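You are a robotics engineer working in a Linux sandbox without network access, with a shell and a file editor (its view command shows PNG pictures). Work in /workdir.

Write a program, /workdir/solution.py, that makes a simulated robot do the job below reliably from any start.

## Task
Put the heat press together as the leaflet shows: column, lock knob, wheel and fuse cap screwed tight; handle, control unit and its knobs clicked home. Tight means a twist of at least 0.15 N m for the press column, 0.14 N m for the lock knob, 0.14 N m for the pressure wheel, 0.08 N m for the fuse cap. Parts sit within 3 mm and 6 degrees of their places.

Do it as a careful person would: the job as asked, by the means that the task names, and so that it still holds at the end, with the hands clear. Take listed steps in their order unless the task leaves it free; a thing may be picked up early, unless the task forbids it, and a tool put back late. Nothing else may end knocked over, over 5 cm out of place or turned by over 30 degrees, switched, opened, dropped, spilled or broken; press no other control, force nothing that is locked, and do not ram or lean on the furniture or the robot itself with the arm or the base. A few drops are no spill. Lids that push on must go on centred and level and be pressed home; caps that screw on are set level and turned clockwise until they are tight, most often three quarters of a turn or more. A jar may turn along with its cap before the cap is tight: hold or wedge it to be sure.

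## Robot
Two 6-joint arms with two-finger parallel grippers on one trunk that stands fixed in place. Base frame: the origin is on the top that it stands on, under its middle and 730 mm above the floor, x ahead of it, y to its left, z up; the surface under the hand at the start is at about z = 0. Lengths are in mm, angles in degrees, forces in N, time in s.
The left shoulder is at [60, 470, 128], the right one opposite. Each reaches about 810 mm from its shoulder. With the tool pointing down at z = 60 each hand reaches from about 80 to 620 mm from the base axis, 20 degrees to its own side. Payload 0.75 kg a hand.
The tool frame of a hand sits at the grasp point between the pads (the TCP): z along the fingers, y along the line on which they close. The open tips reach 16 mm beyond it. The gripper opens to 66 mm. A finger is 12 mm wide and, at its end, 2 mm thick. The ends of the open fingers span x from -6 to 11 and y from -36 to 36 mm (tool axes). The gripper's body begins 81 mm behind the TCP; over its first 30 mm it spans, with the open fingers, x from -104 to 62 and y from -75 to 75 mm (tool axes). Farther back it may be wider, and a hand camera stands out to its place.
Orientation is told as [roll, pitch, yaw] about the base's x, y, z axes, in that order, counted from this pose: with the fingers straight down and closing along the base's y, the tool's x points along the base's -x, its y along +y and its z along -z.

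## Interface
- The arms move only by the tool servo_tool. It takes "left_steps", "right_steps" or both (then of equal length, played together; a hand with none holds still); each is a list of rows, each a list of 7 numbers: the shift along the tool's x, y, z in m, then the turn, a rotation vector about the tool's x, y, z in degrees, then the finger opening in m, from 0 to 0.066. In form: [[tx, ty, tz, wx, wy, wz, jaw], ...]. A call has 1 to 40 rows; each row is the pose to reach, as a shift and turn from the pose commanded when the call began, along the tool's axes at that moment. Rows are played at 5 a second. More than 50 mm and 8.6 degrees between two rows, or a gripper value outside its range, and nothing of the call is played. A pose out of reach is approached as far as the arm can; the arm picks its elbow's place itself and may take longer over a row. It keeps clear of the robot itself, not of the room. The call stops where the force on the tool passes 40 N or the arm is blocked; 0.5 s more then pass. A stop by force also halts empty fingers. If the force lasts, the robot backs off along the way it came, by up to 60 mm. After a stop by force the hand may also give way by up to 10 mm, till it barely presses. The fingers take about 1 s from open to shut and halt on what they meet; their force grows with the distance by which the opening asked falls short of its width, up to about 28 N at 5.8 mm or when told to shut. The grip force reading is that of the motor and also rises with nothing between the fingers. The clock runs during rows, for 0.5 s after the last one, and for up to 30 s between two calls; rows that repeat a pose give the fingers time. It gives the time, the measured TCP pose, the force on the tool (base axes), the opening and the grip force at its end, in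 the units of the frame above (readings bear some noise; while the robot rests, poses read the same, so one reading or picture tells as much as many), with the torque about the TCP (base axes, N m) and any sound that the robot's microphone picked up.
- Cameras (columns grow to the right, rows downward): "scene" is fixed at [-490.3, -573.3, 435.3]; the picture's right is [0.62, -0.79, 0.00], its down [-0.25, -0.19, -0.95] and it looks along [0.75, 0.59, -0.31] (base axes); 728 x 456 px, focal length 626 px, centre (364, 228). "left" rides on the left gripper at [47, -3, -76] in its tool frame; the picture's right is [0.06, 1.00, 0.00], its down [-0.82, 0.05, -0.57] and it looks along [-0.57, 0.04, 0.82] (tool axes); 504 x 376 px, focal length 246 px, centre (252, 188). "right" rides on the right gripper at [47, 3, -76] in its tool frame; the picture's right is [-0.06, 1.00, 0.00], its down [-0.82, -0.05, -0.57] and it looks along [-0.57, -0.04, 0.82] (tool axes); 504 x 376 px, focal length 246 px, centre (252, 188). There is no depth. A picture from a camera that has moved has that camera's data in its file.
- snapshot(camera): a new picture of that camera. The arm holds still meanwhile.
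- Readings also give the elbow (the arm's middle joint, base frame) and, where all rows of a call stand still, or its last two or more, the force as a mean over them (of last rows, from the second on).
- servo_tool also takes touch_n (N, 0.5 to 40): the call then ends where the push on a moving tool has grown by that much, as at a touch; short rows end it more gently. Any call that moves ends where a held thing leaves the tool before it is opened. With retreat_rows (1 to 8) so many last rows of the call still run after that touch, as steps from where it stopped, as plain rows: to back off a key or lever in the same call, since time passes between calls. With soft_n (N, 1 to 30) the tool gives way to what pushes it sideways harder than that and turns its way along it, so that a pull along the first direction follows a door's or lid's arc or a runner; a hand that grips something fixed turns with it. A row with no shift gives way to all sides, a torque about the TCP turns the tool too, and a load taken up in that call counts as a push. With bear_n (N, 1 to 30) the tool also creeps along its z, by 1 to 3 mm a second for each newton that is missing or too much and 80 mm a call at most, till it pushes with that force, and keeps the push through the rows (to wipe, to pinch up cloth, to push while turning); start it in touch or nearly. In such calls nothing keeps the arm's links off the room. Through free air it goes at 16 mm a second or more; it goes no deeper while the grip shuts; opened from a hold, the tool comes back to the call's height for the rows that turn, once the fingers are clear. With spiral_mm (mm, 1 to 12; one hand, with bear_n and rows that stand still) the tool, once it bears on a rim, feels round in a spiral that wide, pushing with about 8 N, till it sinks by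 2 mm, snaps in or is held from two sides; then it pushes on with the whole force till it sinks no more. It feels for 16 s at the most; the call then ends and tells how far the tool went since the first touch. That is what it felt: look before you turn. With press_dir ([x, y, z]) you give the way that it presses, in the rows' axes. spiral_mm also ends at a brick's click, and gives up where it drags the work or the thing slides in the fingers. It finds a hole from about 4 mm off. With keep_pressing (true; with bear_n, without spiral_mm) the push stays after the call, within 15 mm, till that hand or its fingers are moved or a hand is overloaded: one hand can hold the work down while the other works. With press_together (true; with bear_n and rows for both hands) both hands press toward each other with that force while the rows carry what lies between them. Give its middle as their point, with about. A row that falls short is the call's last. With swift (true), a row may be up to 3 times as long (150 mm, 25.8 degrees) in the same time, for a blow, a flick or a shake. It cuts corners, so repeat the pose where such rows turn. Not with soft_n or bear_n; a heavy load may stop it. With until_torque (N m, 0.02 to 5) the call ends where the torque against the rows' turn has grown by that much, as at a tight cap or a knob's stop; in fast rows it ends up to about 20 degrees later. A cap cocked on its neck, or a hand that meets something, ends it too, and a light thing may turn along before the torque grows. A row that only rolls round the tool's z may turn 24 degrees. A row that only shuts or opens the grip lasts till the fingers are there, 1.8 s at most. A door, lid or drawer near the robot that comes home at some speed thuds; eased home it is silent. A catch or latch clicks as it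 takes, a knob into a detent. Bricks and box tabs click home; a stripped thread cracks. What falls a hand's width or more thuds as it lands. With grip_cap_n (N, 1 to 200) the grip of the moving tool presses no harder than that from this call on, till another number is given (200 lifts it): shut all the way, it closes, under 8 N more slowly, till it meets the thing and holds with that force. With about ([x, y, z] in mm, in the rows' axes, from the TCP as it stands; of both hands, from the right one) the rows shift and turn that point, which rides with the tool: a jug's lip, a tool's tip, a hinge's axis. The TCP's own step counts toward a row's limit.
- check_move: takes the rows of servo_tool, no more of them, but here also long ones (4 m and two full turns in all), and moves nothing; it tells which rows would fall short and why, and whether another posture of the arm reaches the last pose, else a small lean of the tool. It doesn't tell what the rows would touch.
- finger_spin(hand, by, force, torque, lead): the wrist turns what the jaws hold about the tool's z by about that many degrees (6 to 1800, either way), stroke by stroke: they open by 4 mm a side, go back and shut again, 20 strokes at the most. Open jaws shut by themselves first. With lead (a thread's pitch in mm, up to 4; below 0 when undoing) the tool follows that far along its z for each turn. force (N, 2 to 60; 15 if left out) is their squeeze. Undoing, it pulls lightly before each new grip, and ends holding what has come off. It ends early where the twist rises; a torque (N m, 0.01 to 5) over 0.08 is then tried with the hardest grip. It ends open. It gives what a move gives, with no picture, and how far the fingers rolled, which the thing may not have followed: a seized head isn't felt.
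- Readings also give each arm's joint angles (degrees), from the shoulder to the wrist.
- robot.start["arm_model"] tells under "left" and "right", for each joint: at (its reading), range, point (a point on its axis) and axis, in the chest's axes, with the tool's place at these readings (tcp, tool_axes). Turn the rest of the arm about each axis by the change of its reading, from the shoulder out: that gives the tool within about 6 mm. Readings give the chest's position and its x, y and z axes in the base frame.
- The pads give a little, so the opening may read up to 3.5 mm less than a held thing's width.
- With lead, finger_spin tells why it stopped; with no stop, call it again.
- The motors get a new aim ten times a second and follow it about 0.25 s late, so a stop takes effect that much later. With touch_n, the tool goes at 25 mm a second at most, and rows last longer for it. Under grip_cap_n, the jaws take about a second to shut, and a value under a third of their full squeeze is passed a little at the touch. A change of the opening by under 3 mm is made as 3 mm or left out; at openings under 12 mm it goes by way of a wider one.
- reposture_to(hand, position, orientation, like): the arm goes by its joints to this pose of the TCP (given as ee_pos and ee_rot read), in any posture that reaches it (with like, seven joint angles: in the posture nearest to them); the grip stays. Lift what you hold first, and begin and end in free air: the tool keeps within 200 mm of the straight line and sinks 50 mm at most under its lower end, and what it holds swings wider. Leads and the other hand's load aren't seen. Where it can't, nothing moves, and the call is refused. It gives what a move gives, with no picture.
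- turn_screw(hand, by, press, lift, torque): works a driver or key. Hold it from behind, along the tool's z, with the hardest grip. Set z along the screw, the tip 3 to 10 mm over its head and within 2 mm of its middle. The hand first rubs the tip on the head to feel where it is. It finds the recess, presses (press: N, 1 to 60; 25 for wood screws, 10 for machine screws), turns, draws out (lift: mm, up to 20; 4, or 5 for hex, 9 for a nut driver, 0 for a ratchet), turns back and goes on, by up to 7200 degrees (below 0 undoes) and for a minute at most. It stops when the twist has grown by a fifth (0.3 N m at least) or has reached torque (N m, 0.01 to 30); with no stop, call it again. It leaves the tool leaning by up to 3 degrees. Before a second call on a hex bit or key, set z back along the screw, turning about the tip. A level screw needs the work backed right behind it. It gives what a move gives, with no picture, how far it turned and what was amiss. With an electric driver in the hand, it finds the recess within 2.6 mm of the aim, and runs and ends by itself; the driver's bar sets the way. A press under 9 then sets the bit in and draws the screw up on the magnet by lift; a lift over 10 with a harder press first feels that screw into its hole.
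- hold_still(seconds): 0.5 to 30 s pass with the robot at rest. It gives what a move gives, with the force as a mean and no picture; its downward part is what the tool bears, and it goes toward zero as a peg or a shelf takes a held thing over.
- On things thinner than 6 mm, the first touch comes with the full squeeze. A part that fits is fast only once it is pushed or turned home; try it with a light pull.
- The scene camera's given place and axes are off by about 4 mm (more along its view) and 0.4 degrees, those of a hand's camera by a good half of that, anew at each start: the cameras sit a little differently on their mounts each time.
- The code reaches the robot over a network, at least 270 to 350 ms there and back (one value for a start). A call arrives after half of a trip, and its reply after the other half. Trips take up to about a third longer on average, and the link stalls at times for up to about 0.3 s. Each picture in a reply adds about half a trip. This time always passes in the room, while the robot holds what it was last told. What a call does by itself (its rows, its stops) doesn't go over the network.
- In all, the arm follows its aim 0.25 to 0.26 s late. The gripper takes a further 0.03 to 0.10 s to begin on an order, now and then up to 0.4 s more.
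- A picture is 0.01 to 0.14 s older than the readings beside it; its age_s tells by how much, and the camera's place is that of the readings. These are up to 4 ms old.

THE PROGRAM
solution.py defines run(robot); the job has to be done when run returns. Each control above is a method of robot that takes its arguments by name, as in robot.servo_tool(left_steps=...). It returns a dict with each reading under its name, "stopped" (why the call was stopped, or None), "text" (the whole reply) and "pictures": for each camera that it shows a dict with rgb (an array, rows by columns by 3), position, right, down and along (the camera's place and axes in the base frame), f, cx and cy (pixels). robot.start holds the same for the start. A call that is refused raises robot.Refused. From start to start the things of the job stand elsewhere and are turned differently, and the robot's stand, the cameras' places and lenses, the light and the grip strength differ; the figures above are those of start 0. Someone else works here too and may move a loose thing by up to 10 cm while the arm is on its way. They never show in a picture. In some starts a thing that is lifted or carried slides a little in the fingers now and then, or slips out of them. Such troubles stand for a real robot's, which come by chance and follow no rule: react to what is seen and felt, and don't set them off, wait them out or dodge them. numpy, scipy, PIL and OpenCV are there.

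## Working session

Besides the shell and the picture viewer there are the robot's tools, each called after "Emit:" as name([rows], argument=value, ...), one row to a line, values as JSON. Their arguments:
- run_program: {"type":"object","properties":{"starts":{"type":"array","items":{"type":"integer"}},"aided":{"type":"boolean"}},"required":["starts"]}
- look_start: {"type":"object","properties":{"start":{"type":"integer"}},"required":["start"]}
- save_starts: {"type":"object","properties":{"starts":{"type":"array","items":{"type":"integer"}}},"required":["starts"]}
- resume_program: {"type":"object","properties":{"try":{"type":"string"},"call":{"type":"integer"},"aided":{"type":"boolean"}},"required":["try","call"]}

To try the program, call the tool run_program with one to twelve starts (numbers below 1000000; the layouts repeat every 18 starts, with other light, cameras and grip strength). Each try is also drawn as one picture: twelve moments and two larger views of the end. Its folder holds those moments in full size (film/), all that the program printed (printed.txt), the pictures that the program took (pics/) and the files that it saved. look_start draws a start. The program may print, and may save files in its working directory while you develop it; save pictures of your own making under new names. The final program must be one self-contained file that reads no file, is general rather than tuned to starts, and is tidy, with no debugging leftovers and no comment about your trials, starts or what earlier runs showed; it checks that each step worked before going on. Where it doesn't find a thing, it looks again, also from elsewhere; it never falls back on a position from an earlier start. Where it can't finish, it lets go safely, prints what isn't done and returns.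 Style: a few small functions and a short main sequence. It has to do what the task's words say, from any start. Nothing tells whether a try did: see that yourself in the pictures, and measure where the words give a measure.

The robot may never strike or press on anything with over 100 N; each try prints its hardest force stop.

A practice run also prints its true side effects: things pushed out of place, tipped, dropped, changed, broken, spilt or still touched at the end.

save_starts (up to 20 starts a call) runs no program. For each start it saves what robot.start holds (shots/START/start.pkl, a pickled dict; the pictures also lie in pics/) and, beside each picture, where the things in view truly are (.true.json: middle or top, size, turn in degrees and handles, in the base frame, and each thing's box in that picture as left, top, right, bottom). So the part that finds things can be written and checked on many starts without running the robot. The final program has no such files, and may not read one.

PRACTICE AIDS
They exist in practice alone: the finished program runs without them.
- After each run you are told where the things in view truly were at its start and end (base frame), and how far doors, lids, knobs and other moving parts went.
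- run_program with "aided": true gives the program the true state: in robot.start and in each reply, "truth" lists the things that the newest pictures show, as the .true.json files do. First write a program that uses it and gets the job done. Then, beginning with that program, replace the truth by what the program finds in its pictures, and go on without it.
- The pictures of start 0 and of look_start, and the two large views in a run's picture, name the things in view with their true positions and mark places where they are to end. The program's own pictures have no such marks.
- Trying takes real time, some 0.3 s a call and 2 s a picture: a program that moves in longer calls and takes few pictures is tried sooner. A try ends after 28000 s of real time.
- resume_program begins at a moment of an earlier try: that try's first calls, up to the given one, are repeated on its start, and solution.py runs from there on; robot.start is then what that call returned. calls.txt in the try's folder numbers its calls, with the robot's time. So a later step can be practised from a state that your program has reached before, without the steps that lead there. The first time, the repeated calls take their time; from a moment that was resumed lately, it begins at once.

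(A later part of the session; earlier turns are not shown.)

```bash
cd /workdir; grep -c peck runs/031_*/out.txt; for s in 1 2 14 17; do echo "--- $s"; grep -E "^#####|peck" runs/031_start$s/out.txt | awk '/^#####/{if(n)print l, n" pecks", last; l=$0;n=0} /peck/{n++; last=$5} END{print l,n}' | cut -c1-100; done; awk '/CHECKPOINT coil spring/,0' runs/031_start2/out.txt | grep -v "twist" | cut -c1-200 | head -60
```

```text
runs/031_start1/out.txt:21
runs/031_start14/out.txt:15
runs/031_start17/out.txt:58
runs/031_start2/out.txt:103
--- 1
##### press column left cost 7 lean 0 True 1 pecks -0.0
##### spacer tube left cost 32 lean 10 True 1 pecks 1.4
##### lower platen left cost 471 lean 0 True 1 pecks -0.3
##### silicone pad left cost 7 lean 0 True 1 pecks -0.2
##### heater head left cost 4 lean 0 True 1 pecks 2.0
##### coil spring left cost 20 lean 0 True 1 pecks -1.0
##### press arm left cost 17 lean 0 True 9 pecks 1.9
##### pressure wheel left cost 70 lean 40 True 1 pecks -0.2
##### lock knob right cost 68 lean 40 True 1 pecks -0.9
##### handle rod right cost 100 lean 50 True 4
--- 2
##### press column left cost 1 lean 0 True 1 pecks -1.0
##### spacer tube left cost 16 lean 0 True 1 pecks 0.6
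##### lower platen left cost 437 lean 0 True 1 pecks 0.4
##### silicone pad left cost 9 lean 0 True 1 pecks 0.3
##### heater head left cost 22 lean 10 True 1 pecks 0.3
##### coil spring left cost 40 lean 10 True 18 pecks 1.9
##### press arm left cost 8 lean 0 True 20 pecks 15.8
##### press arm left cost 89 lean 20 True 20 pecks 17.4
##### press arm left cost 470 lean 0 True 20 pecks 17.0
##### press arm left cost 351 lean 0 True 20
--- 14
##### press column left cost 0 lean 0 True 1 pecks -0.6
##### spacer tube left cost 15 lean 0 True 4 pecks 2.0
##### lower platen left cost 440 lean 0 True 1 pecks 1.3
##### silicone pad left cost 15 lean 0 True 1 pecks -0.6
##### heater head left cost 29 lean 10 True 1 pecks 1.7
##### coil spring left cost 62 lean 10 True 1 pecks 1.4
##### press arm left cost 13 lean 0 True 1 pecks 1.6
##### pressure wheel right cost 12 lean 0 True 1 pecks 0.2
##### lock knob left cost 38 lean 10 True 1 pecks -1.8
##### handle rod right cost 38 lean 20 True 1 pecks -0.3
##### handle grip right cost 84 lean 50 True 2 pecks 0.5
##### control unit right cost 111 lean 0 [145.  60.   0.] 0
--- 17
##### press column left cost 1 lean 0 True 1 pecks -0.6
##### spacer tube left cost 17 lean 0 True 1 pecks 0.5
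##### lower platen left cost 436 lean 0 True 1 pecks -0.3
##### silicone pad left cost 7 lean 0 True 1 pecks -0.9
##### heater head left cost 18 lean 10 True 2 pecks -0.3
##### coil spring left cost 32 lean 10 True 20 pecks 3.0
##### coil spring left cost 34 lean 10 True 5 pecks 1.9
##### press arm left cost 8 lean 0 True 20 pecks -5.5
##### pressure wheel right cost 37 lean 10 True 1 pecks -0.7
##### lock knob right cost 80 lean 40 True 1 pecks -1.2
##### handle rod right cost 57 lean 30 True 1 pecks 0.4
##### handle grip right cost 89 lean 50 True 2 pecks 0.9
##### control unit left cost 20 lean 0 True 1 pecks 0.5
##### fuse left cost 1 lean 0 True 1
== CHECKPOINT coil spring real 1073 cpu 92 call 559
 564 locate press arm: 1.12 s1.25 q0.90 (474 372) U90 | 0.87 s1.25 q0.70 (474 372) U-90 | 0.25 s0.45 q0.56 (476 378) L-0
 564 see press arm q0.95 n188 d[ 1.   1.4 -0.3  0.  -0.1  0.5] err [-2.3  5.9  0.3] tilt 0/0.0
 564 see press arm q0.95 n196 d[-0.2 -1.1 -0.3  0.1 -0.  -0.1] err [-1.5  5.8  0.1] tilt 0/0.0
##### press arm left cost 8 lean 0 True
 566 see press arm q0.98 n222 d[ 0.2  0.1 -0.2 -0.   0.1 -0.1] err [-1.5  5.9  0.1] tilt 0/0.1
 571 see press arm q0.94 n264 d[ 0.2  0.5 -0.1 -0.1  0.1 -0. ] err [-1.6  5.9  0.1] tilt 0/0.1
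   at grasp [-0.24 -0.54  0.39  0.05  0.17 -0.09]
   width 39.8
 573 load press arm q0.93 n248 d[ 0.6  0.4 -0.4  0.2  0.1 -0. ] err [-1.6  5.9  0.1] tilt 0/0.1
 575 load press arm q0.96 n248 d[ 0.  -0.  -0.2 -0.1  0.3  0. ] err [-1.4  5.6 -0.3] tilt 1/0.5
 577 load press arm q0.94 n201 d[ 0.  -0.  -0.1 -0.1  0.  -0. ] err [1.2 4.4 0.3] tilt 1/0.5
 577 see base q0.98 n246 d[ 1.1 -0.6  0.1 -0.   0.1 -0.2] err [ 0.5  4.5 -0.4] tilt 0/0.1
 577 see press column q0.00 n0 d[0. 0. 0. 0. 0. 0.] err [-0.3  4.4  0.2] tilt 0/0.1
 577 see heater head q0.38 n7 d[-0.  0. -0. -0. -0.  0.] err [ 2.1  6.5 -0.2] tilt 0/0.5
   settle 2.5 1.0 0.5 0.6 0.5 1.8 1.4 0.6
   peck 0 stuck at 24.2 [ 0.51 -1.54 24.17] [  8.5 -17.    4.9]
 597 load press arm q0.94 n199 d[ 0.3 -0.  -0.   0.1 -1.4  0. ] err [0.6 4.6 0.3] tilt 1/0.7
 597 see base q0.97 n281 d[ 0.   0.2 -0.1 -0.   0.1 -0.2] err [ 0.5  4.6 -0.4] tilt 0/0.1
 597 see press column q0.00 n0 d[0. 0. 0. 0. 0. 0.] err [-0.3  4.5  0.2] tilt 0/0.1
 597 see heater head q0.08 n11 d[ 0.  -0.   0.1 -0.  -0.   0. ] err [ 2.1  5.5 -0.2] tilt 0/0.5
   settle 1.4 0.6 1.0 0.7 0.0
   peck 1 stuck at 19.9 [-0.2  -1.86 19.93] [  6.6 -15.1   7.1]
 610 load press arm q0.97 n199 d[ 1.  -0.   0.1 -0.1 -5.9 -0.1] err [0.1 4.9 0.7] tilt 4/4.0
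 610 see base q0.99 n294 d[-0.1  0.2 -0.1 -0.1  0.1 -0.1] err [ 0.6  4.6 -0.4] tilt 0/0.1
 610 see press column q0.00 n0 d[0. 0. 0. 0. 0. 0.] err [-0.2  4.5  0.2] tilt 0/0.1
 610 see heater head q0.37 n18 d[ 0.1 -0.2  0.1  0.   0.  -0. ] err [ 2.   4.5 -0.2] tilt 0/0.5
   settle 1.1 0.5 0.9 0.5 0.7 0.9 0.7 0.1
   peck 2 stuck at 19.8 [ 0.26 -0.86 19.78] [-6.5 12.6  5.1]
 626 load press arm q0.96 n199 d[ 0.7 -0.   0.1  0.  -4.3 -0. ] err [0.4 5.4 0.1] tilt 4/4.1
 626 see base q0.97 n236 d[-0.1 -0.  -0.4  0.   0.1 -0.1] err [ 0.6  4.6 -0.4] tilt 0/0.1
 626 see press column q0.00 n0 d[0. 0. 0. 0. 0. 0.] err [-0.2  4.5  0.2] tilt 0/0.1
 626 see heater head q0.25 n15 d[ 0.2 -0.3  0.3  0.   0.  -0. ] err [ 2.   3.5 -0.2] tilt 0/0.5
   settle 2.1 1.8 1.0 0.9 0.2
   peck 3 stuck at 18.8 [ 1.06 -2.12 18.76] [-5.4 10.6  8.6]
 639 load press arm q0.97 n216 d[ 0.9  0.1 -0.   0.1 -5.2  0.1] err [0.3 5.3 1. ] tilt 5/5.2
 639 see base q0.98 n202 d[ 0.1 -0.  -0.   0.1  0.  -0. ] err [ 0.6  4.6 -0.4] tilt 0/0.1
 639 see press column q0.00 n0 d[0. 0. 0. 0. 0. 0.] err [-0.2  4.5  0.2] tilt 0/0.1
 639 see heater head q0.65 n19 d[ 0.1 -0.2  0.2  0.   0.  -0. ] err [ 1.   4.5 -0.2] tilt 0/0.5
   settle 2.5 0.2
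   peck 4 stuck at 18.5 [ 0.9  -2.3  18.54] [-4.   9.5  9.8]
 649 load press arm q0.89 n197 d[ 1.1  0.   0.   0.  -5.9 -0. ] err [-0.4  5.7  0.4] tilt 6/5.7
 649 see base q0.98 n162 d[-0.  -0.  -0.1  0.1  0.1 -0. ] err [ 0.6  4.6 -0.4] tilt 0/0.1
 649 see press column q0.00 n0 d[0. 0. 0. 0. 0. 0.] err [-0.2  4.6  0.2] tilt 0/0.1
 649 see heater head q0.65 n16 d[ 0.1 -0.3  0.2  0.   0.  -0. ] err [ 1.   4.5 -0.2] tilt 0/0.5
   settle 1.7 0.5 0.4 0.1
   peck 5 stuck at 18.2 [ 1.54 -2.48 18.19] [-3.1  6.8 12.5]
 662 load press arm q0.78 n206 d[ 1.1  0.  -0.1  0.1 -5.7  0. ] err [-0.7  5.7  0.4] tilt 6/6.0
 662 see base q0.99 n111 d[ 0.  -0.1 -0.2  0.1  0.1 -0. ] err [ 0.6  4.6 -0.4] tilt 0/0.1
 662 see press column q0.00 n0 d[0. 0. 0. 0. 0. 0.] err [-0.2  4.6  0.2] tilt 0/0.1
 662 see heater head q0.78 n17 d[ 0.1 -0.2  0.   0.   0.  -0. ] err [ 1.   4.5 -0.2] tilt 0/0.5
   settle 2.2 0.8 1.5 0.4 0.5 0.4 0.9 0.7
   peck 6 stuck at 19.0 [-0.1  -2.9  19.03] [-6.7 13.9  9.3]
 677 load press arm q0.89 n211 d[ 1.1  0.1 -0.   0.1 -5.6 -0. ] err [-0.1  5.6  0.4] tilt 6/6.0
 677 see base q0.99 n89 d[0.1 0.1 0.1 0.1 0.  0. ] err [ 0.6  4.6 -0.4] tilt 0/0.1
 677 see press column q0.00 n0 d[0. 0. 0. 0. 0. 0.] err [-0.2  4.5  0.2] tilt 0/0.1
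 677 see heater head q0.00 n0 d[0. 0. 0. 0. 0. 0.] err [ 2.   5.5 -0.2] tilt 0/0.5
   settle 3.3 3.3 3.2 3.6 3.2 3.5 3.3 3.1
   peck 7 stuck at 18.9 [ 1.1  -3.   18.95] [-6.5 16.1 12.6]
 691 load press arm q0.81 n241 d[ 1.8  0.  -0.1  0.1 -8.8  0.2] err [0.1 6.3 0.9] tilt 6/6.1
```

```bash
cd /workdir; for s in 2 17; do echo "--- $s"; awk '/##### coil spring/,/CHECKPOINT coil spring/' runs/031_start$s/out.txt | grep -E "peck|load|see heater|seated" | cut -c1-130 | awk 'NR<22 || /seated/'; done; echo; for s in 1 17; do echo "--- $s"; awk '/##### press arm/,/CHECKPOINT press arm/' runs/031_start$s/out.txt | grep -E "peck|load|see heater|seated" | sed 's/d\[[^]]*\]//' | cut -c1-100 | paste - - - | sed 's/  */ /g; s/press arm//; s/heater head//' | cut -c1-200| head -12; done
```

```text
--- 2
 320 load coil spring q0.78 n45 d[ 0.3 -0.5  0.1  0.2 -0.3 -0. ] err [0.7 3.9 1.2] tilt 0/0.4
 322 load coil spring q0.94 n46 d[-2.1 -0.6  2.3 -0.3 -0.7 -0.1] err [-1.3  4.4  3.3] tilt 0/0.6
 324 load coil spring q0.96 n47 d[-0.  -0.   0.  -0.2  0.3 -0. ] err [0.7 5.8 4. ] tilt 1/0.8
 324 see heater head q0.63 n216 d[ 0.2 -1.   0.4 -0.1  0.   0.1] err [ 0.8  4.  -0. ] tilt 0/0.1
   peck 0 stuck at 51.3 [ 0.44 -0.98 51.34] [  7.5 -17.    7.6]
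 339 load coil spring q0.89 n46 d[-0.  -0.   0.  -0.1  0.2 -0. ] err [0.8 5.4 4. ] tilt 1/1.6
 339 see heater head q0.78 n217 d[ 0.3  0.2 -0.3 -0.1 -0.  -0.1] err [ 0.8  4.  -0.1] tilt 0/0.1
   peck 1 stuck at 2.7 [ 0.4  -1.53  2.74] [  5.1 -12.    9.4]
 353 load coil spring q0.67 n32 d[ 0.   0.1 -0.  -0.  -0.   0. ] err [0.8 4.9 3.5] tilt 1/1.0
 353 see heater head q0.79 n281 d[ 0.6  2.4 -0.2 -0.4 -0.  -0.1] err [ 0.9  5.4 -0.1] tilt 0/0.2
   peck 2 stuck at 2.9 [ 0.92 -1.16  2.89] [-0.2  1.9 14.3]
 361 load coil spring q0.66 n31 d[ 0.1  0.1 -0.  -0.  -0.4 -0. ] err [0.4 5.7 3.7] tilt 0/0.7
 361 see heater head q0.81 n277 d[ 0.3  2.4  0.2 -0.4 -0.1 -0. ] err [ 1.   6.1 -0.1] tilt 0/0.3
   peck 3 stuck at 2.9 [ 1.32 -1.95  2.86] [-6.4 15.4  7.1]
 367 load coil spring q0.71 n30 d[ 0.   0.  -0.  -0.  -0.2 -0. ] err [1.2 5.6 3.6] tilt 0/1.0
 367 see heater head q0.31 n293 d[-0.2  0.6  0.  -0.  -0.1 -0. ] err [ 0.   7.1 -0.1] tilt 0/0.3
   peck 4 stuck at 2.9 [-0.74 -0.33  2.91] [-5.  10.1  6.7]
 381 load coil spring q0.72 n31 d[ 0.2 -0.1 -0.   0.  -1.  -0. ] err [0.5 6.  4.3] tilt 1/0.8
 381 see heater head q0.81 n267 d[ 0.8  2.   0.1 -0.3  0.  -0. ] err [ 1.   6.8 -0.1] tilt 0/0.3
   peck 5 stuck at 2.8 [ 1.29 -0.58  2.81] [ 0.   0.  14.3]
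 391 load coil spring q0.61 n30 d[ 0.2 -0.  -0.  -0.  -0.6 -0. ] err [0.3 5.6 3.6] tilt 0/0.2
   seated? True [ 0.88  0.99  0.84 -0.99 -1.41  0.01] coil spring [291.0, -18.0, 111.0] yaw 23.0 tilt 0 z [98.0, 124.0] TRUE miss 
--- 17
 328 load coil spring q0.71 n44 d[ 0.2  0.8  0.1  0.3 -0.5  0. ] err [-6.8 -3.5  0.1] tilt 0/0.6
 330 load coil spring q0.70 n46 d[ 0.1  0.1  0.1 -0.   0.1  0. ] err [-6.8 -3.1  0.5] tilt 0/0.3
 332 load coil spring q0.91 n45 d[-1.6  0.1  3.8 -0.3 -1.3 -0. ] err [-8.1 -0.8  4.2] tilt 1/1.0
 332 see heater head q0.82 n186 d[ 0.3 -1.   0.4 -0.   0.1  0.2] err [-7.8 -3.5 -0.6] tilt 0/0.0
   peck 0 stuck at 3.6 [ 1.   -1.49  3.61] [ 4.3 -7.1 16.3]
 346 load coil spring q0.97 n28 d[-0.   0.1 -0.  -0.   0.2 -0. ] err [-8.1 -1.9  4.6] tilt 0/0.9
 346 see heater head q0.65 n259 d[-0.2  1.5  0.7 -0.1 -0.2 -0.4] err [-8.6 -2.8 -0.4] tilt 0/0.1
   peck 1 stuck at 3.0 [ 0.96 -0.87  2.97] [-8.1 12.   8.7]
 361 load coil spring q0.67 n29 d[0.  0.1 0.  0.1 0.1 0. ] err [-8.4 -2.3  3.7] tilt 1/1.6
 361 see heater head q0.73 n250 d[-0.7  1.7  0.2 -0.3 -0.3 -0.1] err [-8.3 -2.1 -0.3] tilt 0/0.2
   peck 2 stuck at 3.3 [0.98 0.37 3.34] [-6.7 12.9  6.1]
 373 load coil spring q0.80 n29 d[ 0.1  0.  -0.   0.  -0.3  0. ] err [-8.7 -2.   4.4] tilt 1/1.3
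 373 see heater head q0.73 n252 d[-0.5  1.1  0.2 -0.3 -0.3 -0.1] err [-8.2 -2.3 -0.3] tilt 0/0.3
   peck 3 stuck at 2.8 [ 1.51 -1.93  2.83] [-7.3 11.5  8.3]
 387 load coil spring q0.63 n29 d[-0.1 -0.1  0.   0.1  0.5  0. ] err [-9.  -1.5  4.3] tilt 1/1.9
 387 see heater head q0.73 n254 d[-0.9  2.1  0.3 -0.3 -0.2 -0.1] err [-9.  -1.5 -0.2] tilt 0/0.3
   peck 4 stuck at 3.1 [ 0.46 -1.1   3.07] [-5.3  8.5  9.2]
 401 load coil spring q0.62 n28 d[-0.   0.   0.   0.1  0.1  0. ] err [-8.7 -1.5  4.3] tilt 1/1.6
 401 see heater head q0.70 n259 d[-0.3  1.6  0.1 -0.3 -0.1 -0.1] err [-9.  -1.7 -0.2] tilt 0/0.4
   peck 5 stuck at 3.1 [1.79 0.12 3.07] [-8.3 14.2  6.2]
 411 load coil spring q0.87 n30 d[-0.1  0.1 -0.   0.1  0.  -0. ] err [-8.5 -1.   4.5] tilt 0/0.8
   seated? True [-0.23  1.83  1.35 -0.35 -0.17 -0.  ] coil spring [332.0, 10.0, 111.0] yaw 27.0 tilt 0 z [98.0, 124.0] TRUE miss [

--- 1
 341 load  q0.92 n235 err [1.3 1.8 0.4] tilt 0/0.2	 343 load press arm q0.92 n236 err [0.8 1.2 0.5] tilt 0/0.6	 345 load press arm q0.95 n219 err [-0.6 2.9 1.6] tilt 0/0.1
 345 see  q0.92 n25 err [-1. 1.9 0.7] tilt 2/0.5	 peck 0 stuck at 2.1 [ 1.13 -1.02 2.12] [ 5.2 -6. 17.8]	 356 load  q0.97 n192 err [-0.5 2.2 0.7] tilt 1/1.3
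 356 see  q0.89 n35 err [-0. 1.9 0.5] tilt 2/0.5	 peck 1 stuck at 2.2 [ 0.19 -0.75 2.18] [-1.4 1.5 10.8]	 370 load  q0.97 n195 err [0.1 3.1 1.1] tilt 1/1.1
 370 see  q0.54 n34 err [0.9 1.9 0.5] tilt 2/0.5	 peck 2 stuck at 2.3 [ 0.34 -0.6 2.32] [ 0.1 -0.6 12.9]	 383 load  q0.98 n195 err [-0.1 2.9 1.4] tilt 1/0.8
 383 see  q0.57 n34 err [0.9 1.9 0.5] tilt 2/0.5	 peck 3 stuck at 2.1 [ 0.95 -0.85 2.06] [-2.4 4.3 10.6]	 389 load  q0.98 n190 err [-0.1 3.2 1.8] tilt 1/0.7
 389 see  q0.57 n34 err [0.9 1.9 0.5] tilt 2/0.5	 peck 4 stuck at 2.2 [-0.35 -0.55 2.21] [-6.4 6.8 5.8]	 403 load  q0.97 n189 err [0.1 2.8 1.5] tilt 1/1.1
 403 see  q0.49 n36 err [2.9 1.9 0.5] tilt 2/0.5	 peck 5 stuck at 2.4 [ 0.96 -0.03 2.37] [-3.7 5.1 9.4]	 418 load  q0.97 n191 err [-0.1 2.5 1.3] tilt 1/1.4
 418 see  q0.58 n32 err [1. 1.9 0.5] tilt 2/0.5	 peck 6 stuck at 2.3 [ 0.32 -0.89 2.3 ] [-6.3 5.2 7.6]	 432 load  q0.98 n183 err [-0.2 3.3 1.5] tilt 1/1.3
 432 see  q0.45 n32 err [1. 1.9 0.5] tilt 2/0.5	 peck 7 stuck at 2.3 [ 0.5 -0.88 2.35] [-8.1 7.7 4.2]	 446 load  q0.97 n180 err [-0.1 3.1 1.3] tilt 1/0.6
 446 see  q0.52 n32 err [1. 1.9 0.5] tilt 2/0.5	 peck 8 stuck at 1.9 [ 1.31 -0.35 1.93] [-9.2 12.2 4.8]	 seated? True [ 0.56 0.47 1.87 -0.04 0.19 -0.57]  [379.0, 139.0, 138.0] yaw 171.0 tilt
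--- 17
 662 load  q0.90 n247 err [-7.9 -2.1 0.4] tilt 0/0.4	 664 load press arm q0.89 n248 err [-7.5 -2.7 0.3] tilt 0/0.4	 666 load press arm q0.84 n199 err [-6.9 -2.3 0.8] tilt 1/0.4
 666 see  q0.00 n6 err [-7.9 -1.9 -0. ] tilt 0/0.6	 peck 0 stuck at 24.2 [ 0.76 -1.25 24.16] [ 8.7 -16.2 5.2]	 684 load  q0.97 n203 err [-7.5 -2.9 0.4] tilt 1/0.7
 684 see  q0.29 n16 err [-7.9 -2.9 -0. ] tilt 0/0.6	 peck 1 stuck at 17.9 [ 0.61 -0.06 17.92] [ 7.5 -12.5 6.4]	 693 load  q0.96 n200 err [-8.3 -2.6 0.7] tilt 5/4.7
 693 see  q0.28 n17 err [-7.9 -5.9 -0. ] tilt 0/0.6	 peck 2 stuck at 16.9 [ 0.73 1.29 16.89] [-8.3 13.3 6.1]	 701 load  q0.98 n200 err [-7.9 -1.9 0.9] tilt 5/4.8
 701 see  q0.14 n20 err [-7.9 -6.9 -0. ] tilt 0/0.6	 peck 3 stuck at 17.8 [ 1. 0.04 17.81] [-6.4 8.5 9.5]	 713 load  q0.97 n204 err [-7.5 -2.2 0. ] tilt 5/5.0
 713 see  q0.55 n19 err [-8.9 -4.9 -0.1] tilt 0/0.6	 peck 4 stuck at 17.1 [ 0.61 0.85 17.13] [-5. 11.5 9.9]	 723 load  q0.91 n214 err [-8.1 -2.4 0.8] tilt 6/5.5
 723 see  q0.50 n27 err [-7.9 -5.9 -0.1] tilt 0/0.6	 peck 5 stuck at 17.5 [ 0.9 0.42 17.54] [-7.7 14. 7.2]	 741 load  q0.87 n206 err [-7.5 -2.3 1. ] tilt 6/5.6
 741 see  q0.44 n15 err [-8.9 -5.9 -0.1] tilt 0/0.6	 peck 6 stuck at 18.8 [ 0.88 -2.84 18.79] [-7.6 10.9 6.8]	 751 load  q0.78 n236 err [-8. -1.5 0.5] tilt 6/5.8
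 751 see  q0.00 n0 err [-8.9 -2.9 -0.1] tilt 0/0.6	 peck 7 stuck at 17.4 [ 1.02 0.63 17.37] [-6.9 12.9 8.5]	 759 load  q0.30 n237 err [-9.5 4.1 -0.3] tilt 6/4.2
 759 see  q0.00 n0 err [-8.9 -4.9 -0.1] tilt 0/0.6	 peck 8 stuck at 17.7 [ 2.39 -1.69 17.72] [-4.6 8. 9.6]	 769 load  q0.31 n254 err [-9.8 5.1 0.2] tilt 6/4.6
 769 see  q0.00 n0 err [-9.9 -2.9 -0.1] tilt 0/0.6	 peck 9 stuck at 18.7 [-0.19 -2.66 18.75] [-2.8 4.9 9.2]	 784 load  q0.73 n215 err [-7.4 -1.4 -0.2] tilt 6/5.8
 784 see  q0.00 n0 err [-7.9 -2.9 -0.1] tilt 0/0.6	 peck 10 stuck at 17.3 [ 1.03 0.45 17.27] [-10.6 17.7 8.6]	 795 load  q0.46 n224 err [-8.9 0.6 -5.3] tilt 5/12.5
```

```bash
cd /workdir; ls runs/031_start2/o | grep -E "^0(577|610)"; ls runs/031_start17/o | grep load_arm | head -4;  ls runs/031_start1/o | grep load_arm | head -4; ls runs/031_start14/o | grep load_arm | head -4; ls runs/031_start2/o | grep load_spring | head -8
```

```text
0577_load_arm.jpg
0577_see_base.jpg
0577_see_column.jpg
0577_see_head.jpg
0610_load_arm.jpg
0610_see_base.jpg
0610_see_column.jpg
0610_see_head.jpg
0662_load_arm.jpg
0664_load_arm.jpg
0666_load_arm.jpg
0684_load_arm.jpg
0341_load_arm.jpg
0343_load_arm.jpg
0345_load_arm.jpg
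0356_load_arm.jpg
0453_load_arm.jpg
0455_load_arm.jpg
0457_load_arm.jpg
0320_load_spring.jpg
0322_load_spring.jpg
0324_load_spring.jpg
0339_load_spring.jpg
0353_load_spring.jpg
0361_load_spring.jpg
0367_load_spring.jpg
0381_load_spring.jpg
```

```bash
cd /workdir; grep -h "seated?" runs/031_start*/out.txt | grep -E "platen|pad|head|tube" | cut -c12-170; python3 dev/mont.py runs/031_start2/o/0577_see_head.jpg runs/031_start2/o/0610_load_arm.jpg runs/031_start1/o/0345_see_head.jpg runs/031_start2/o/0324_load_spring.jpg -c 2
```

```text
True [ 0.77  0.17  0.85 -0.05 -0.24 -0.  ] spacer tube [370.0, 85.0, 85.0] yaw 75.0 tilt 0 z [45.0, 124.0] TRUE miss [ 0.   0.  -0.1]
True [-0.24  0.04  0.58 -0.22  0.63  0.36] lower platen [388.0, 193.0, 50.0] yaw 171.0 tilt 0 z [40.0, 59.0] TRUE miss [ 0.5 -1.2 -0.6]
True [-2.57 -0.27  1.52  0.15  0.64  0.04] silicone pad [386.0, 193.0, 64.0] yaw 171.0 tilt 2 z [56.0, 71.0] TRUE miss [-2.  0.  2.]
True [ 0.24 -0.53  1.87  0.52 -1.3   0.21] heater head [389.0, 194.0, 118.0] yaw 171.0 tilt 2 z [68.0, 168.0] TRUE miss [ 1.5 -0.2  1.5]
True [-0.03  0.4   0.04  0.39 -0.19  0.  ] spacer tube [284.0, 85.0, 85.0] yaw 48.0 tilt 0 z [45.0, 124.0] TRUE miss [ 0.   0.  -0.1]
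True [-0.22 -0.49  1.08 -1.2   0.04  0.06] lower platen [290.0, -25.0, 50.0] yaw 3.0 tilt 0 z [40.0, 59.0] TRUE miss [ 0.6  0.  -0.6]
True [-2.34  0.38  0.13 -0.42  0.76  0.2 ] silicone pad [288.0, -24.0, 64.0] yaw -177.0 tilt 2 z [56.0, 71.0] TRUE miss [-2.  1.  2.]
True [-0.26 -0.72  1.45  0.61  1.48  0.65] heater head [290.0, -26.0, 118.0] yaw -176.0 tilt 2 z [68.0, 168.0] TRUE miss [ 0.6 -1.   1.5]
True [ 0.67  0.38 -0.19  0.33 -0.33  0.  ] spacer tube [313.0, 125.0, 85.0] yaw -138.0 tilt 0 z [45.0, 124.0] TRUE miss [ 0.   0.  -0.1]
True [-0.62 -0.96  1.36 -1.08 -0.32  0.24] lower platen [329.0, 16.0, 50.0] yaw 9.0 tilt 0 z [40.0, 59.0] TRUE miss [-0.5 -0.3 -0.6]
True [-2.02  0.42  0.72  0.38  0.72 -0.03] silicone pad [328.0, 16.0, 63.0] yaw 9.0 tilt 1 z [56.0, 70.0] TRUE miss [-1.   0.   1.5]
True [ 0.26 -0.59 -0.17  0.36  0.18  0.07] heater head [330.0, 16.0, 117.0] yaw -171.0 tilt 0 z [68.0, 165.0] TRUE miss [ 0.5 -0.3  0. ]
True [ 0.15  0.    0.31  0.09  0.   -0.  ] spacer tube [257.0, 94.0, 85.0] yaw -1.0 tilt 0 z [45.0, 124.0] TRUE miss [ 0.   0.  -0.1]
True [ 0.53 -0.82 -0.64 -0.95 -0.64  0.15] lower platen [291.0, -10.0, 50.0] yaw 18.0 tilt 0 z [40.0, 59.0] TRUE miss [ 0.1  0.2 -0.6]
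True [-2.1  -0.01  1.23  0.07  0.33 -0.06] silicone pad [290.0, -11.0, 63.0] yaw 18.0 tilt 1 z [56.0, 70.0] TRUE miss [-1.  -1.   1.5]
True [-0.74 -0.88  0.38  1.44  0.22  0.23] heater head [291.0, -12.0, 117.0] yaw -162.0 tilt 0 z [68.0, 165.0] TRUE miss [ 0.1 -1.8  0. ]
```

View /workdir/view/m.png

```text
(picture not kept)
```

```bash
cd /workdir
for s in 1 14 2; do echo "--- $s"; tac runs/031_start$s/out.txt | awk '/CHECKPOINT silicone pad/,/##### silicone pad/' | tac | grep -v "see base" | cut -c1-140; done
```

```text
--- 1
##### silicone pad left cost 7 lean 0 True
 237 see silicone pad q0.99 n153 d[-0.2 -1.1 -0.4  0.   0.  -0.1] err [0.1 1.8 0.6] tilt 0/0.0
   settle 1.0 0.1
 243 see silicone pad q0.99 n180 d[ 0.2 -0.  -0.3 -0.  -0.  -0. ] err [0.1 1.8 0.5] tilt 0/0.0
   at grasp [-1.36 -0.48  0.   -0.44  0.22 -0.1 ]
   width 47.6
   SLID 0.7350993377483444 0.9934640522875817
 245 load silicone pad q0.99 n152 d[ 0.9  0.5 -1.7  0.2 -0.  -0. ] err [ 0.1  3.4 -0.9] tilt 0/0.2
 247 load silicone pad q0.99 n152 d[ 0.   0.  -0.1  0.   0.   0. ] err [-0.2  3.9 -1.1] tilt 0/0.5
 249 load silicone pad q0.99 n152 d[ 0.   0.  -0.  -0.   0.1  0. ] err [-0.   1.3 -0.5] tilt 0/0.2
 249 see lower platen q0.00 n0 d[0. 0. 0. 0. 0. 0.] err [-1.5  1.7  0.7] tilt 0/0.0
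   peck 0 stuck at -0.2 [-0.21 -0.31 -0.18] [ 9.  -7.9  1.1]
 258 see lower platen q0.90 n117 d[ 0.7 -0.3 -0.9  0.   0.  -0.1] err [-1.3  1.7  0.6] tilt 0/0.0
 258 see silicone pad q0.97 n133 d[-2.5  0.1  1.4 -0.1  0.4  0.1] err [-1.4  1.9 -0.6] tilt 2/0.4
 260 see lower platen q0.77 n74 d[ 0.   0.6  0.3  0.  -0.   0. ] err [-1.   1.7  0.6] tilt 0/0.0
 260 see silicone pad q0.82 n126 d[-0.1  0.2  1.4  0.4  0.4  0.3] err [-1.5  1.8  0.1] tilt 2/0.7
   seated? True [-2.57 -0.27  1.52  0.15  0.64  0.04] silicone pad [386.0, 193.0, 64.0] yaw 171.0 tilt 2 z [56.0, 71.0] TRUE miss [-2.  0.  
== CHECKPOINT silicone pad real 499 cpu 80 call 260
--- 14
##### silicone pad left cost 15 lean 0 True
 287 see silicone pad q0.99 n160 d[ 0.  -0.3 -0.2  0.   0.   0.1] err [-8.4  0.3  0.2] tilt 0/0.0
   settle 2.2 0.5
 292 see silicone pad q0.99 n185 d[-0.  -0.1 -0.2  0.   0.   0.1] err [-8.4  0.3  0.2] tilt 0/0.1
   at grasp [ 2.06  0.69 -0.2  -0.16 -0.    0.12]
   width 47.7
   SLID 0.6050955414012739 0.9936305732484076
 294 load silicone pad q0.99 n156 d[ 2.4  1.2 -1.5  0.1 -0.1  0.1] err [-7.9 -1.1 -1.1] tilt 0/0.1
 296 load silicone pad q0.99 n156 d[ 0.   0.  -0.  -0.1 -0.1  0. ] err [-8.2 -1.1 -1.2] tilt 0/0.2
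 298 load silicone pad q0.99 n156 d[ 0.1 -0.  -0.   0.1 -0.1  0. ] err [-5.1  1.4 -0.6] tilt 0/0.1
 298 see lower platen q0.00 n0 d[0. 0. 0. 0. 0. 0.] err [-7.6  1.4  1.2] tilt 0/0.0
   settle 1.2 0.7 0.9 0.2
   peck 0 stuck at -0.6 [-0.39  0.84 -0.56] [-7.8 17.5 -0.6]
 312 see lower platen q0.82 n124 d[-0.4  0.1  1.7 -0.   0.1 -0.4] err [-7.7  1.6  1.5] tilt 0/0.0
 312 see silicone pad q0.98 n89 d[-1.9  0.2  0.1 -0.   0.4 -0.3] err [-7.6  1.5 -1.4] tilt 2/0.4
 315 see lower platen q0.71 n117 d[ 0.9  0.1 -0.8 -0.   0.1  0.2] err [-7.5  1.8  1.4] tilt 0/0.1
 315 see silicone pad q0.83 n95 d[-0.2 -0.7  1.1 -0.1  0.5  0.2] err [-7.7  1.2 -0.5] tilt 2/0.9
   seated? True [-2.34  0.38  0.13 -0.42  0.76  0.2 ] silicone pad [288.0, -24.0, 64.0] yaw -177.0 tilt 2 z [56.0, 71.0] TRUE miss [-2.  1. 
== CHECKPOINT silicone pad real 580 cpu 87 call 315
--- 2
##### silicone pad left cost 9 lean 0 True
 240 see silicone pad q0.99 n159 d[-0.2 -0.3 -0.1  0.   0.  -0. ] err [-1.6  3.7  0.2] tilt 0/0.0
 245 see silicone pad q0.95 n185 d[-0.4  0.1 -0.1  0.   0.1  0. ] err [-1.6  3.7  0.2] tilt 0/0.0
   at grasp [-0.74 -1.26  0.04  0.69  0.36 -0.2 ]
   width 47.5
   SLID 0.5961538461538461 0.9551282051282052
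 247 load silicone pad q0.96 n155 d[ 1.5 -1.3 -1.7 -0.4 -0.1  0.1] err [-1.6  1.8 -1.3] tilt 0/0.3
 249 load silicone pad q0.99 n155 d[ 0.  0. -0.  0. -0.  0.] err [-1.6  1.9 -1.3] tilt 0/0.3
 251 load silicone pad q0.99 n156 d[ 0.1 -0.  -0.   0.  -0.  -0. ] err [ 2.2  4.4 -0.3] tilt 0/0.2
 251 see lower platen q0.00 n0 d[0. 0. 0. 0. 0. 0.] err [ 1.7  3.4 -0.5] tilt 0/0.0
   settle 0.7 0.7 0.6 1.4 0.7 0.8 0.9 0.7
   peck 0 stuck at 0.3 [ 0.7  -0.71  0.3 ] [  9.1 -15.8   2.8]
 267 see lower platen q0.96 n84 d[ 1.5  0.4 -0.3 -0.   0.1  0.3] err [ 2.   3.9 -0.5] tilt 0/0.0
 267 see silicone pad q0.95 n131 d[-2.7  0.2  1.4  0.2 -0.  -0. ] err [ 1.5  3.4 -0.3] tilt 1/0.3
 269 see lower platen q0.95 n118 d[-0.8 -2.3 -1.9 -0.   0.  -0. ] err [ 2.3  3.8 -0.4] tilt 0/0.1
 269 see silicone pad q0.98 n106 d[-0.   0.7  0.5  0.4  0.4  0. ] err [ 1.4  4.  -0.2] tilt 1/0.3
   seated? True [-2.1  -0.01  1.23  0.07  0.33 -0.06] silicone pad [290.0, -11.0, 63.0] yaw 18.0 tilt 1 z [56.0, 70.0] TRUE miss [-1.  -1.  
== CHECKPOINT silicone pad real 515 cpu 78 call 269
```

```bash
cd /workdir; for f in runs/0{28,29,30,31}_start*/out.txt; do awk -v f=${f:5:11} '/SLID/{s=1; q=substr($2,1,4); next} s{ if($0!~/press arm/) print f, q, $0, "| before", prev; s=0} / err /{ if($0~/ load |see/){ n=$3" "$4; e=$0; sub(/.*err/,"",e); sub(/tilt.*/,"",e); prev=e}}' $f; done | sed 's/  */ /g' | cut -c1-170 | head -40; grep -h -B6 "held thing left" runs/031_start14/out.txt | cut -c1-150
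```

```text
030_start0/ 0.64 187 load spacer tube q0.80 n153 d[-0. 0.1 1.2 0.1 -0.9 -0. ] err [-0.8 -0.5 1. ] tilt 1/0.8 | before [ 0.3 -0.1 -0. ] 
030_start4/ 0.55 69 load press column q0.71 n133 d[-1.1 0.3 1.4 -0.1 -0.1 0.1] err [-0.6 -1.2 2.2] tilt 0/0.2 | before [-0.6 -1.4 0. ] 
031_start1/ 0.73 245 load silicone pad q0.99 n152 d[ 0.9 0.5 -1.7 0.2 -0. -0. ] err [ 0.1 3.4 -0.9] tilt 0/0.2 | before [0.1 1.8 0.5] 
031_start1/ 0.46 304 load coil spring q0.95 n42 d[-0.9 0.1 -0.1 -0. 10.6 -0. ] err [1.1 2. 0.2] tilt 3/10.8 | before [0.7 2.7 0.4] 
031_start1/ 0.42 584 load lock knob q0.68 n61 d[ 0.9 0.3 -1.2 0.1 -11.4 0. ] err [-3. 2.1 -1.5] tilt 0/11.4 | before [-2.3 2. -0.4] 
031_start14 0.51 63 load press column q0.70 n90 d[ 1. -0.1 0.8 0.1 -0.3 -0. ] err [-8.2 2.1 -0.7] tilt 0/0.5 | before [-8.5 1.9 -1.7] 
031_start14 0.55 176 load spacer tube q0.79 n154 d[ 0.1 0.8 -0.9 0.9 -1. -0.1] err [-7.3 2.7 1.2] tilt 1/1.4 | before [-7.7 1.4 -0.5] 
031_start14 0.60 294 load silicone pad q0.99 n156 d[ 2.4 1.2 -1.5 0.1 -0.1 0.1] err [-7.9 -1.1 -1.1] tilt 0/0.1 | before [-8.4 0.3 0.2] 
031_start14 0.38 412 load coil spring q0.84 n48 d[-1.6 1.2 1.4 0.4 10.9 -0.1] err [-8.1 1.3 1.5] tilt 0/11.0 | before [-7.6 1.4 0.2] 
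031_start14 0.07 893 load control unit q0.35 n520 d[ 1.2 -0.3 0.9 0.5 -12.3 -1.9] err [-13.5 1.3 -2.7] tilt 44/13.3 | before [-6.1 1.1 0.5] 
031_start14 0.06 928 load control unit q0.25 n481 d[ 2.4 -0.2 -8.2 0.3 -14.6 -0.6] err [-9.6 1.3 -3.7] tilt 44/15.6 | before [-6.3 2. 0.5] 
031_start14 0.10 960 load control unit q0.35 n507 d[-2.3 -0.6 -1.2 0.1 -9.9 -2. ] err [-13.2 0.9 -1.4] tilt 40/10.5 | before [-5.9 2. 1.4] 
031_start14 0.06 995 load control unit q0.94 n579 d[ 13.8 0.9 3.5 2.2 -25.7 -1.2] err [-5.3 2. 0.6] tilt 26/25.7 | before [-6.3 1.2 1. ] 
031_start17 0.4 62 load press column q0.70 n93 d[ 0.5 0. 1.2 -0.1 -0.1 -0. ] err [-7. -2.9 -0.4] tilt 0/0.2 | before [-7.1 -3.2 -1.6] 
031_start17 0.77 243 load silicone pad q0.97 n152 d[ 2.5 1.1 -1.2 0.2 -0.1 0. ] err [-7.3 -4.4 -0.9] tilt 0/0.4 | before [-6.9 -2.9 0.2] 
031_start17 0.59 293 load heater head q0.83 n279 d[ 0.3 -1.8 -2.4 -2.4 -0. 0.5] err [-7.5 -4. 0.2] tilt 1/0.6 | before [-6.9 -3.5 -0.4] 
031_start17 0.68 332 load coil spring q0.91 n45 d[-1.6 0.1 3.8 -0.3 -1.3 -0. ] err [-8.1 -0.8 4.2] tilt 1/1.0 | before [-6.8 -3.1 0.5] 
031_start17 0.68 586 load coil spring q0.94 n46 d[-1.8 -0.2 2.7 -0.2 0.7 0. ] err [-8.2 1. 3.8] tilt 1/1.7 | before [-7.3 -0.4 0.4] 
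031_start17 0.65 939 load pressure wheel q0.84 n93 d[-0.4 0.2 0.7 -0. -0.4 0. ] err [-7.6 -2.9 0.2] tilt 0/0.5 | before [-8.2 -2.6 -0.6] 
031_start17 0.57 1340 load handle grip q0.86 n69 d[-1.5 -0.1 0.6 0.2 0.6 0.2] err [-7.5 -4.7 1.4] tilt 2/0.7 | before [-7.4 -4.1 -0.3] 
031_start17 0.67 1409 load control unit q0.85 n569 d[-0.8 -0.1 -2.5 -0.2 0.7 -0.1] err [-7.5 -2.8 0.6] tilt 0/0.3 | before [-7.6 -3.5 0. ] 
031_start2/ 0.59 247 load silicone pad q0.96 n155 d[ 1.5 -1.3 -1.7 -0.4 -0.1 0.1] err [-1.6 1.8 -1.3] tilt 0/0.3 | before [-1.6 3.7 0.2] 
031_start2/ 0.67 322 load coil spring q0.94 n46 d[-2.1 -0.6 2.3 -0.3 -0.7 -0.1] err [-1.3 4.4 3.3] tilt 0/0.6 | before [0.7 3.9 1.2] 
   settle 1.5 0.2
 326 see heater head q0.80 n303 d[-0.1  0.  -0.4  0.3  0.2  0. ] err [-9.1  1.1 -0.3] tilt 0/0.1
   at grasp [ 0.99  0.35 -0.21 -0.04  0.57  0.05]
   width 11.5
 328 load heater head q0.82 n272 d[-0.7 -0.6 -0.1 -0.7  0.   0.2] err [-8.1  0.9 -0.3] tilt 0/0.8
 330 load heater head q0.72 n272 d[ 0.   0.9  0.   0.9  0.  -0.1] err [-8.8  1.3  0.3] tilt 1/0.8
   [331 servo_tool t=769.0] stopped in row 6 (left hand): the held thing left the tool; the commanded pose is now the measured one
```

```bash
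cd /workdir; grep -n "locate fuse:" runs/031_start17/out.txt | head -8 | cut -c1-170; awk '/CHECKPOINT control unit/,0' runs/031_start17/out.txt | grep -v "see base" | cut -c1-150 | head -44; grep -B3 -A1 "TROUBLE 1065\|TROUBLE 1429" runs/031_start17/out.txt | cut -c1-150
```

```text
69: 49 locate fuse: 0.82 s1.26 q0.65 (378 -338) U0
845: 1507 locate fuse: 1.05 s1.31 q0.80 (378 -340) U0
858: 1533 locate fuse: 0.22 s0.40 q0.55 (248 -8) L91 | 0.22 s0.39 q0.55 (176 2) U0 | 0.18 s0.43 q0.43 (252 -42) L104
865: 1544 locate fuse: 0.33 s0.51 q0.64 (176 0) U0 | 0.09 s0.33 q0.28 (240 166) L13 | 0.09 s0.32 q0.28 (284 172) L13
942: 1665 locate fuse: 0.11 s0.37 q0.31 (476 82) L104 | 0.10 s0.44 q0.24 (516 76) U0 | 0.10 s0.36 q0.29 (478 62) L91
943: 1690 locate fuse: 0.15 s0.40 q0.38 (450 -28) L13 | 0.05 s0.39 q0.12 (382 -38) L13 | 0.00 s0.41 q0.00 (474 -24) L13
944: 1716 locate fuse: 0.12 s0.37 q0.33 (324 -34) U0 | 0.09 s0.33 q0.27 (284 158) L13 | 0.05 s0.35 q0.14 (232 94) L91
945: 1742 locate fuse: 0.17 s0.39 q0.42 (328 -48) L13 | 0.15 s0.39 q0.38 (358 -44) L13 | 0.13 s0.40 q0.33 (310 -50) L13
== CHECKPOINT control unit real 3229 cpu 165 call 1502
 1507 locate fuse: 1.05 s1.31 q0.80 (378 -340) U0
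 1507 see fuse q0.93 n81 d[-0.3  0.9 -1.   0.   0.  -0. ] err [-7.5 -4.3  0.4] tilt 0/0.0
 1507 see fuse q0.87 n84 d[-0.2  0.1 -0.4 -0.  -0.  -0.1] err [-7.6 -4.2  0.4] tilt 0/0.0
##### fuse right cost 71 lean 0 [175.   0.   0.]
 1509 see fuse q0.90 n70 d[ 0.   0.2 -0.5 -0.   0.   0. ] err [-7.6 -4.2  0.4] tilt 0/0.0
   settle 1.4 1.1
 1514 see fuse q0.82 n50 d[ 0.3 -0.1 -0.8  0.  -0.1 -0. ] err [-7.6 -4.2  0.4] tilt 0/0.0
   at grasp [-0.33  0.04 -0.79 -0.16  0.61  0.17]
   width 5.0
 1516 load fuse q0.00 n0 d[0. 0. 0. 0. 0. 0.] err [-7.5 -4.1  0.5] tilt 0/0.1
 1518 load fuse q0.77 n12 d[-0.2  0.1  0.   0.1  0.4  0. ] err [-7.2 -4.3  0.8] tilt 1/0.9
 1520 load fuse q0.62 n12 d[-0.1  0.1 -0.   0.1  0.1  0. ] err [-7.1 -4.2  0.6] tilt 0/0.4
   settle 0.9 2.1 0.5 0.3
 1533 locate fuse: 0.22 s0.40 q0.55 (248 -8) L91 | 0.22 s0.39 q0.55 (176 2) U0 | 0.18 s0.43 q0.43 (252 -42) L104
 1533 see fuse q0.73 n36 d[-0.5  4.4  0.4 -2.7  6.1 -0.1] err [ 63.  -13.3  -3.7] tilt 0/96.1
 1533 see fuse q0.00 n0 d[0. 0. 0. 0. 0. 0.] err [ 63.  -13.3  -3.7] tilt 0/96.1
##### fuse right cost 433 lean 60 True
   travel risk (np.float64(11271.34625), (4, 38))
 1535 see fuse q0.40 n24 d[-3.4  4.  -0.9 -2.2 -3.4  0.4] err [ 63.  -13.3  -3.7] tilt 0/96.1
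!!!!! TROUBLE 1535 the fuse is not where it was
 1544 locate fuse: 0.33 s0.51 q0.64 (176 0) U0 | 0.09 s0.33 q0.28 (240 166) L13 | 0.09 s0.32 q0.28 (284 172) L13
 1544 see fuse q0.85 n32 d[-1.9  2.7 -1.5  0.  -0.  -0. ] err [-7.1 -3.7  0. ] tilt 0/0.0
 1544 see fuse q0.93 n27 d[-2.   0.6 -3.7 -0.   0.   0.2] err [-7.1 -3.8  0. ] tilt 0/0.0
##### fuse left cost 1 lean 0 True
 1547 see fuse q0.62 n25 d[ 0.  -0.7 -3.3 -0.   0.   0. ] err [-7.3 -3.6  0. ] tilt 0/0.0
   settle 1.6 2.1 0.8
   settle 1.6 0.4
 1555 see fuse q0.89 n37 d[ 0.1 -0.1 -0.8 -0.  -0.   0. ] err [-7.3 -3.5 -0. ] tilt 0/0.0
   at grasp [ 1.1   0.03  1.21  0.69  0.44 -0.38]
   width 5.0
 1557 load fuse q0.60 n9 d[ 0.1 -0.1 -0.  -0.1 -0.2  0. ] err [-6.6 -4.1  0.1] tilt 0/0.2
 1559 load fuse q0.90 n9 d[ 0.2 -0.   0.  -0.  -0.5  0. ] err [-7.  -4.  -0.2] tilt 1/0.1
 1561 load fuse q0.80 n9 d[ 0.1 -0.3  0.  -0.2 -0.2  0. ] err [-6.6 -4.1  0.1] tilt 1/0.3
 1561 see control unit q0.85 n109 d[ 0.2 -0.4 -0.2  0.   0.   0. ] err [-6.9 -5.4 -0.3] tilt 0/0.0
   settle 1.4 0.8 0.9 1.3 1.1 0.5 0.2
   peck 0 stuck at 0.3 [ 0.71  0.25 24.82] [ 12.9 -13.1   5.4]
   push 4 [ 2.6 -3.8 11.4] [ 0.1  0.1 -0.4] [-0.02  0.01  0.05  0.   -0.07 -0.12] [-0.02  0.45  0.3  -0.05 -0.02 -0.  ]
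   push 8 [-6.7  6.4  7.9] [ 0.18  0.18 -1.61] [-0.07 -0.02  0.35  0.11 -0.42  0.01] [-0.04  0.89  0.59 -0.09 -0.04 -0.  ]
   push 12 [-8.1  6.4  9.9] [ 0.28  0.27 -3.69] [-0.08  0.22  0.33  0.09 -0.44 -0.  ] [-0.06  1.34  0.89 -0.14 -0.06 -0.  ]
   push 16 [ 3.5 -5.  14.5] [-0.13  0.15 -7.18] [-0.04  0.3   0.87  0.09 -1.06  0.03] [-0.07  1.78  1.18 -0.18 -0.09 -0.  ]
 1582 see control unit q0.87 n300 d[-0.2 -0.2 -0.5  0.   0.   0.1] err [-6.8 -5.5 -0.4] tilt 0/0.0
 1582 see fuse q0.86 n13 d[-0.4 -0.1 -1.4  0.  -0.2  0. ] err [-6.1 -5.3 -0.9] tilt 1/0.3
 1584 see control unit q0.90 n276 d[-0.  -0.3  0.1 -0.1  0.1 -0. ] err [-6.8 -5.4 -0.4] tilt 0/0.1
 1063 see lock knob q0.83 n59 d[ 1.  -0.4 -2.8 -3.5 -2.1  0.2] err [-8.6 -3.3 -1.7] tilt 16/4.4
##### lock knob right cost 80 lean 40 True
 1065 see lock knob q0.46 n80 d[ 0.4  0.6  0.8  0.3 -1.   0.6] err [-8.6 -3.3 -1.7] tilt 16/4.4
!!!!! TROUBLE 1065 the lock knob is not where it was
 1074 locate lock knob: 0.61 s0.94 q0.65 (166 -172) U0 | 0.19 s0.64 q0.29 (162 -174) L-169 | 0.19 s0.64 q0.29 (162 -174) L11
--
 1426 see control unit q0.87 n348 d[ 0.1  0.2  0.  -0.   0.1 -0.1] err [-6.8 -2.4 -0.5] tilt 0/0.1
##### control unit left cost 20 lean 0 True
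 1429 see control unit q0.05 n439 d[ 0.   1.4 -0.1 -0.  -0.   0. ] err [59.2  4.6 -0.5] tilt 0/0.1
!!!!! TROUBLE 1429 the control unit is not where it was
 1439 locate control unit: 0.34 s0.38 q0.89 (110 -6) U-75 | 0.22 s0.38 q0.59 (110 -6) U105 | 0.08 s0.34 q0.23 (248 62) U99
```

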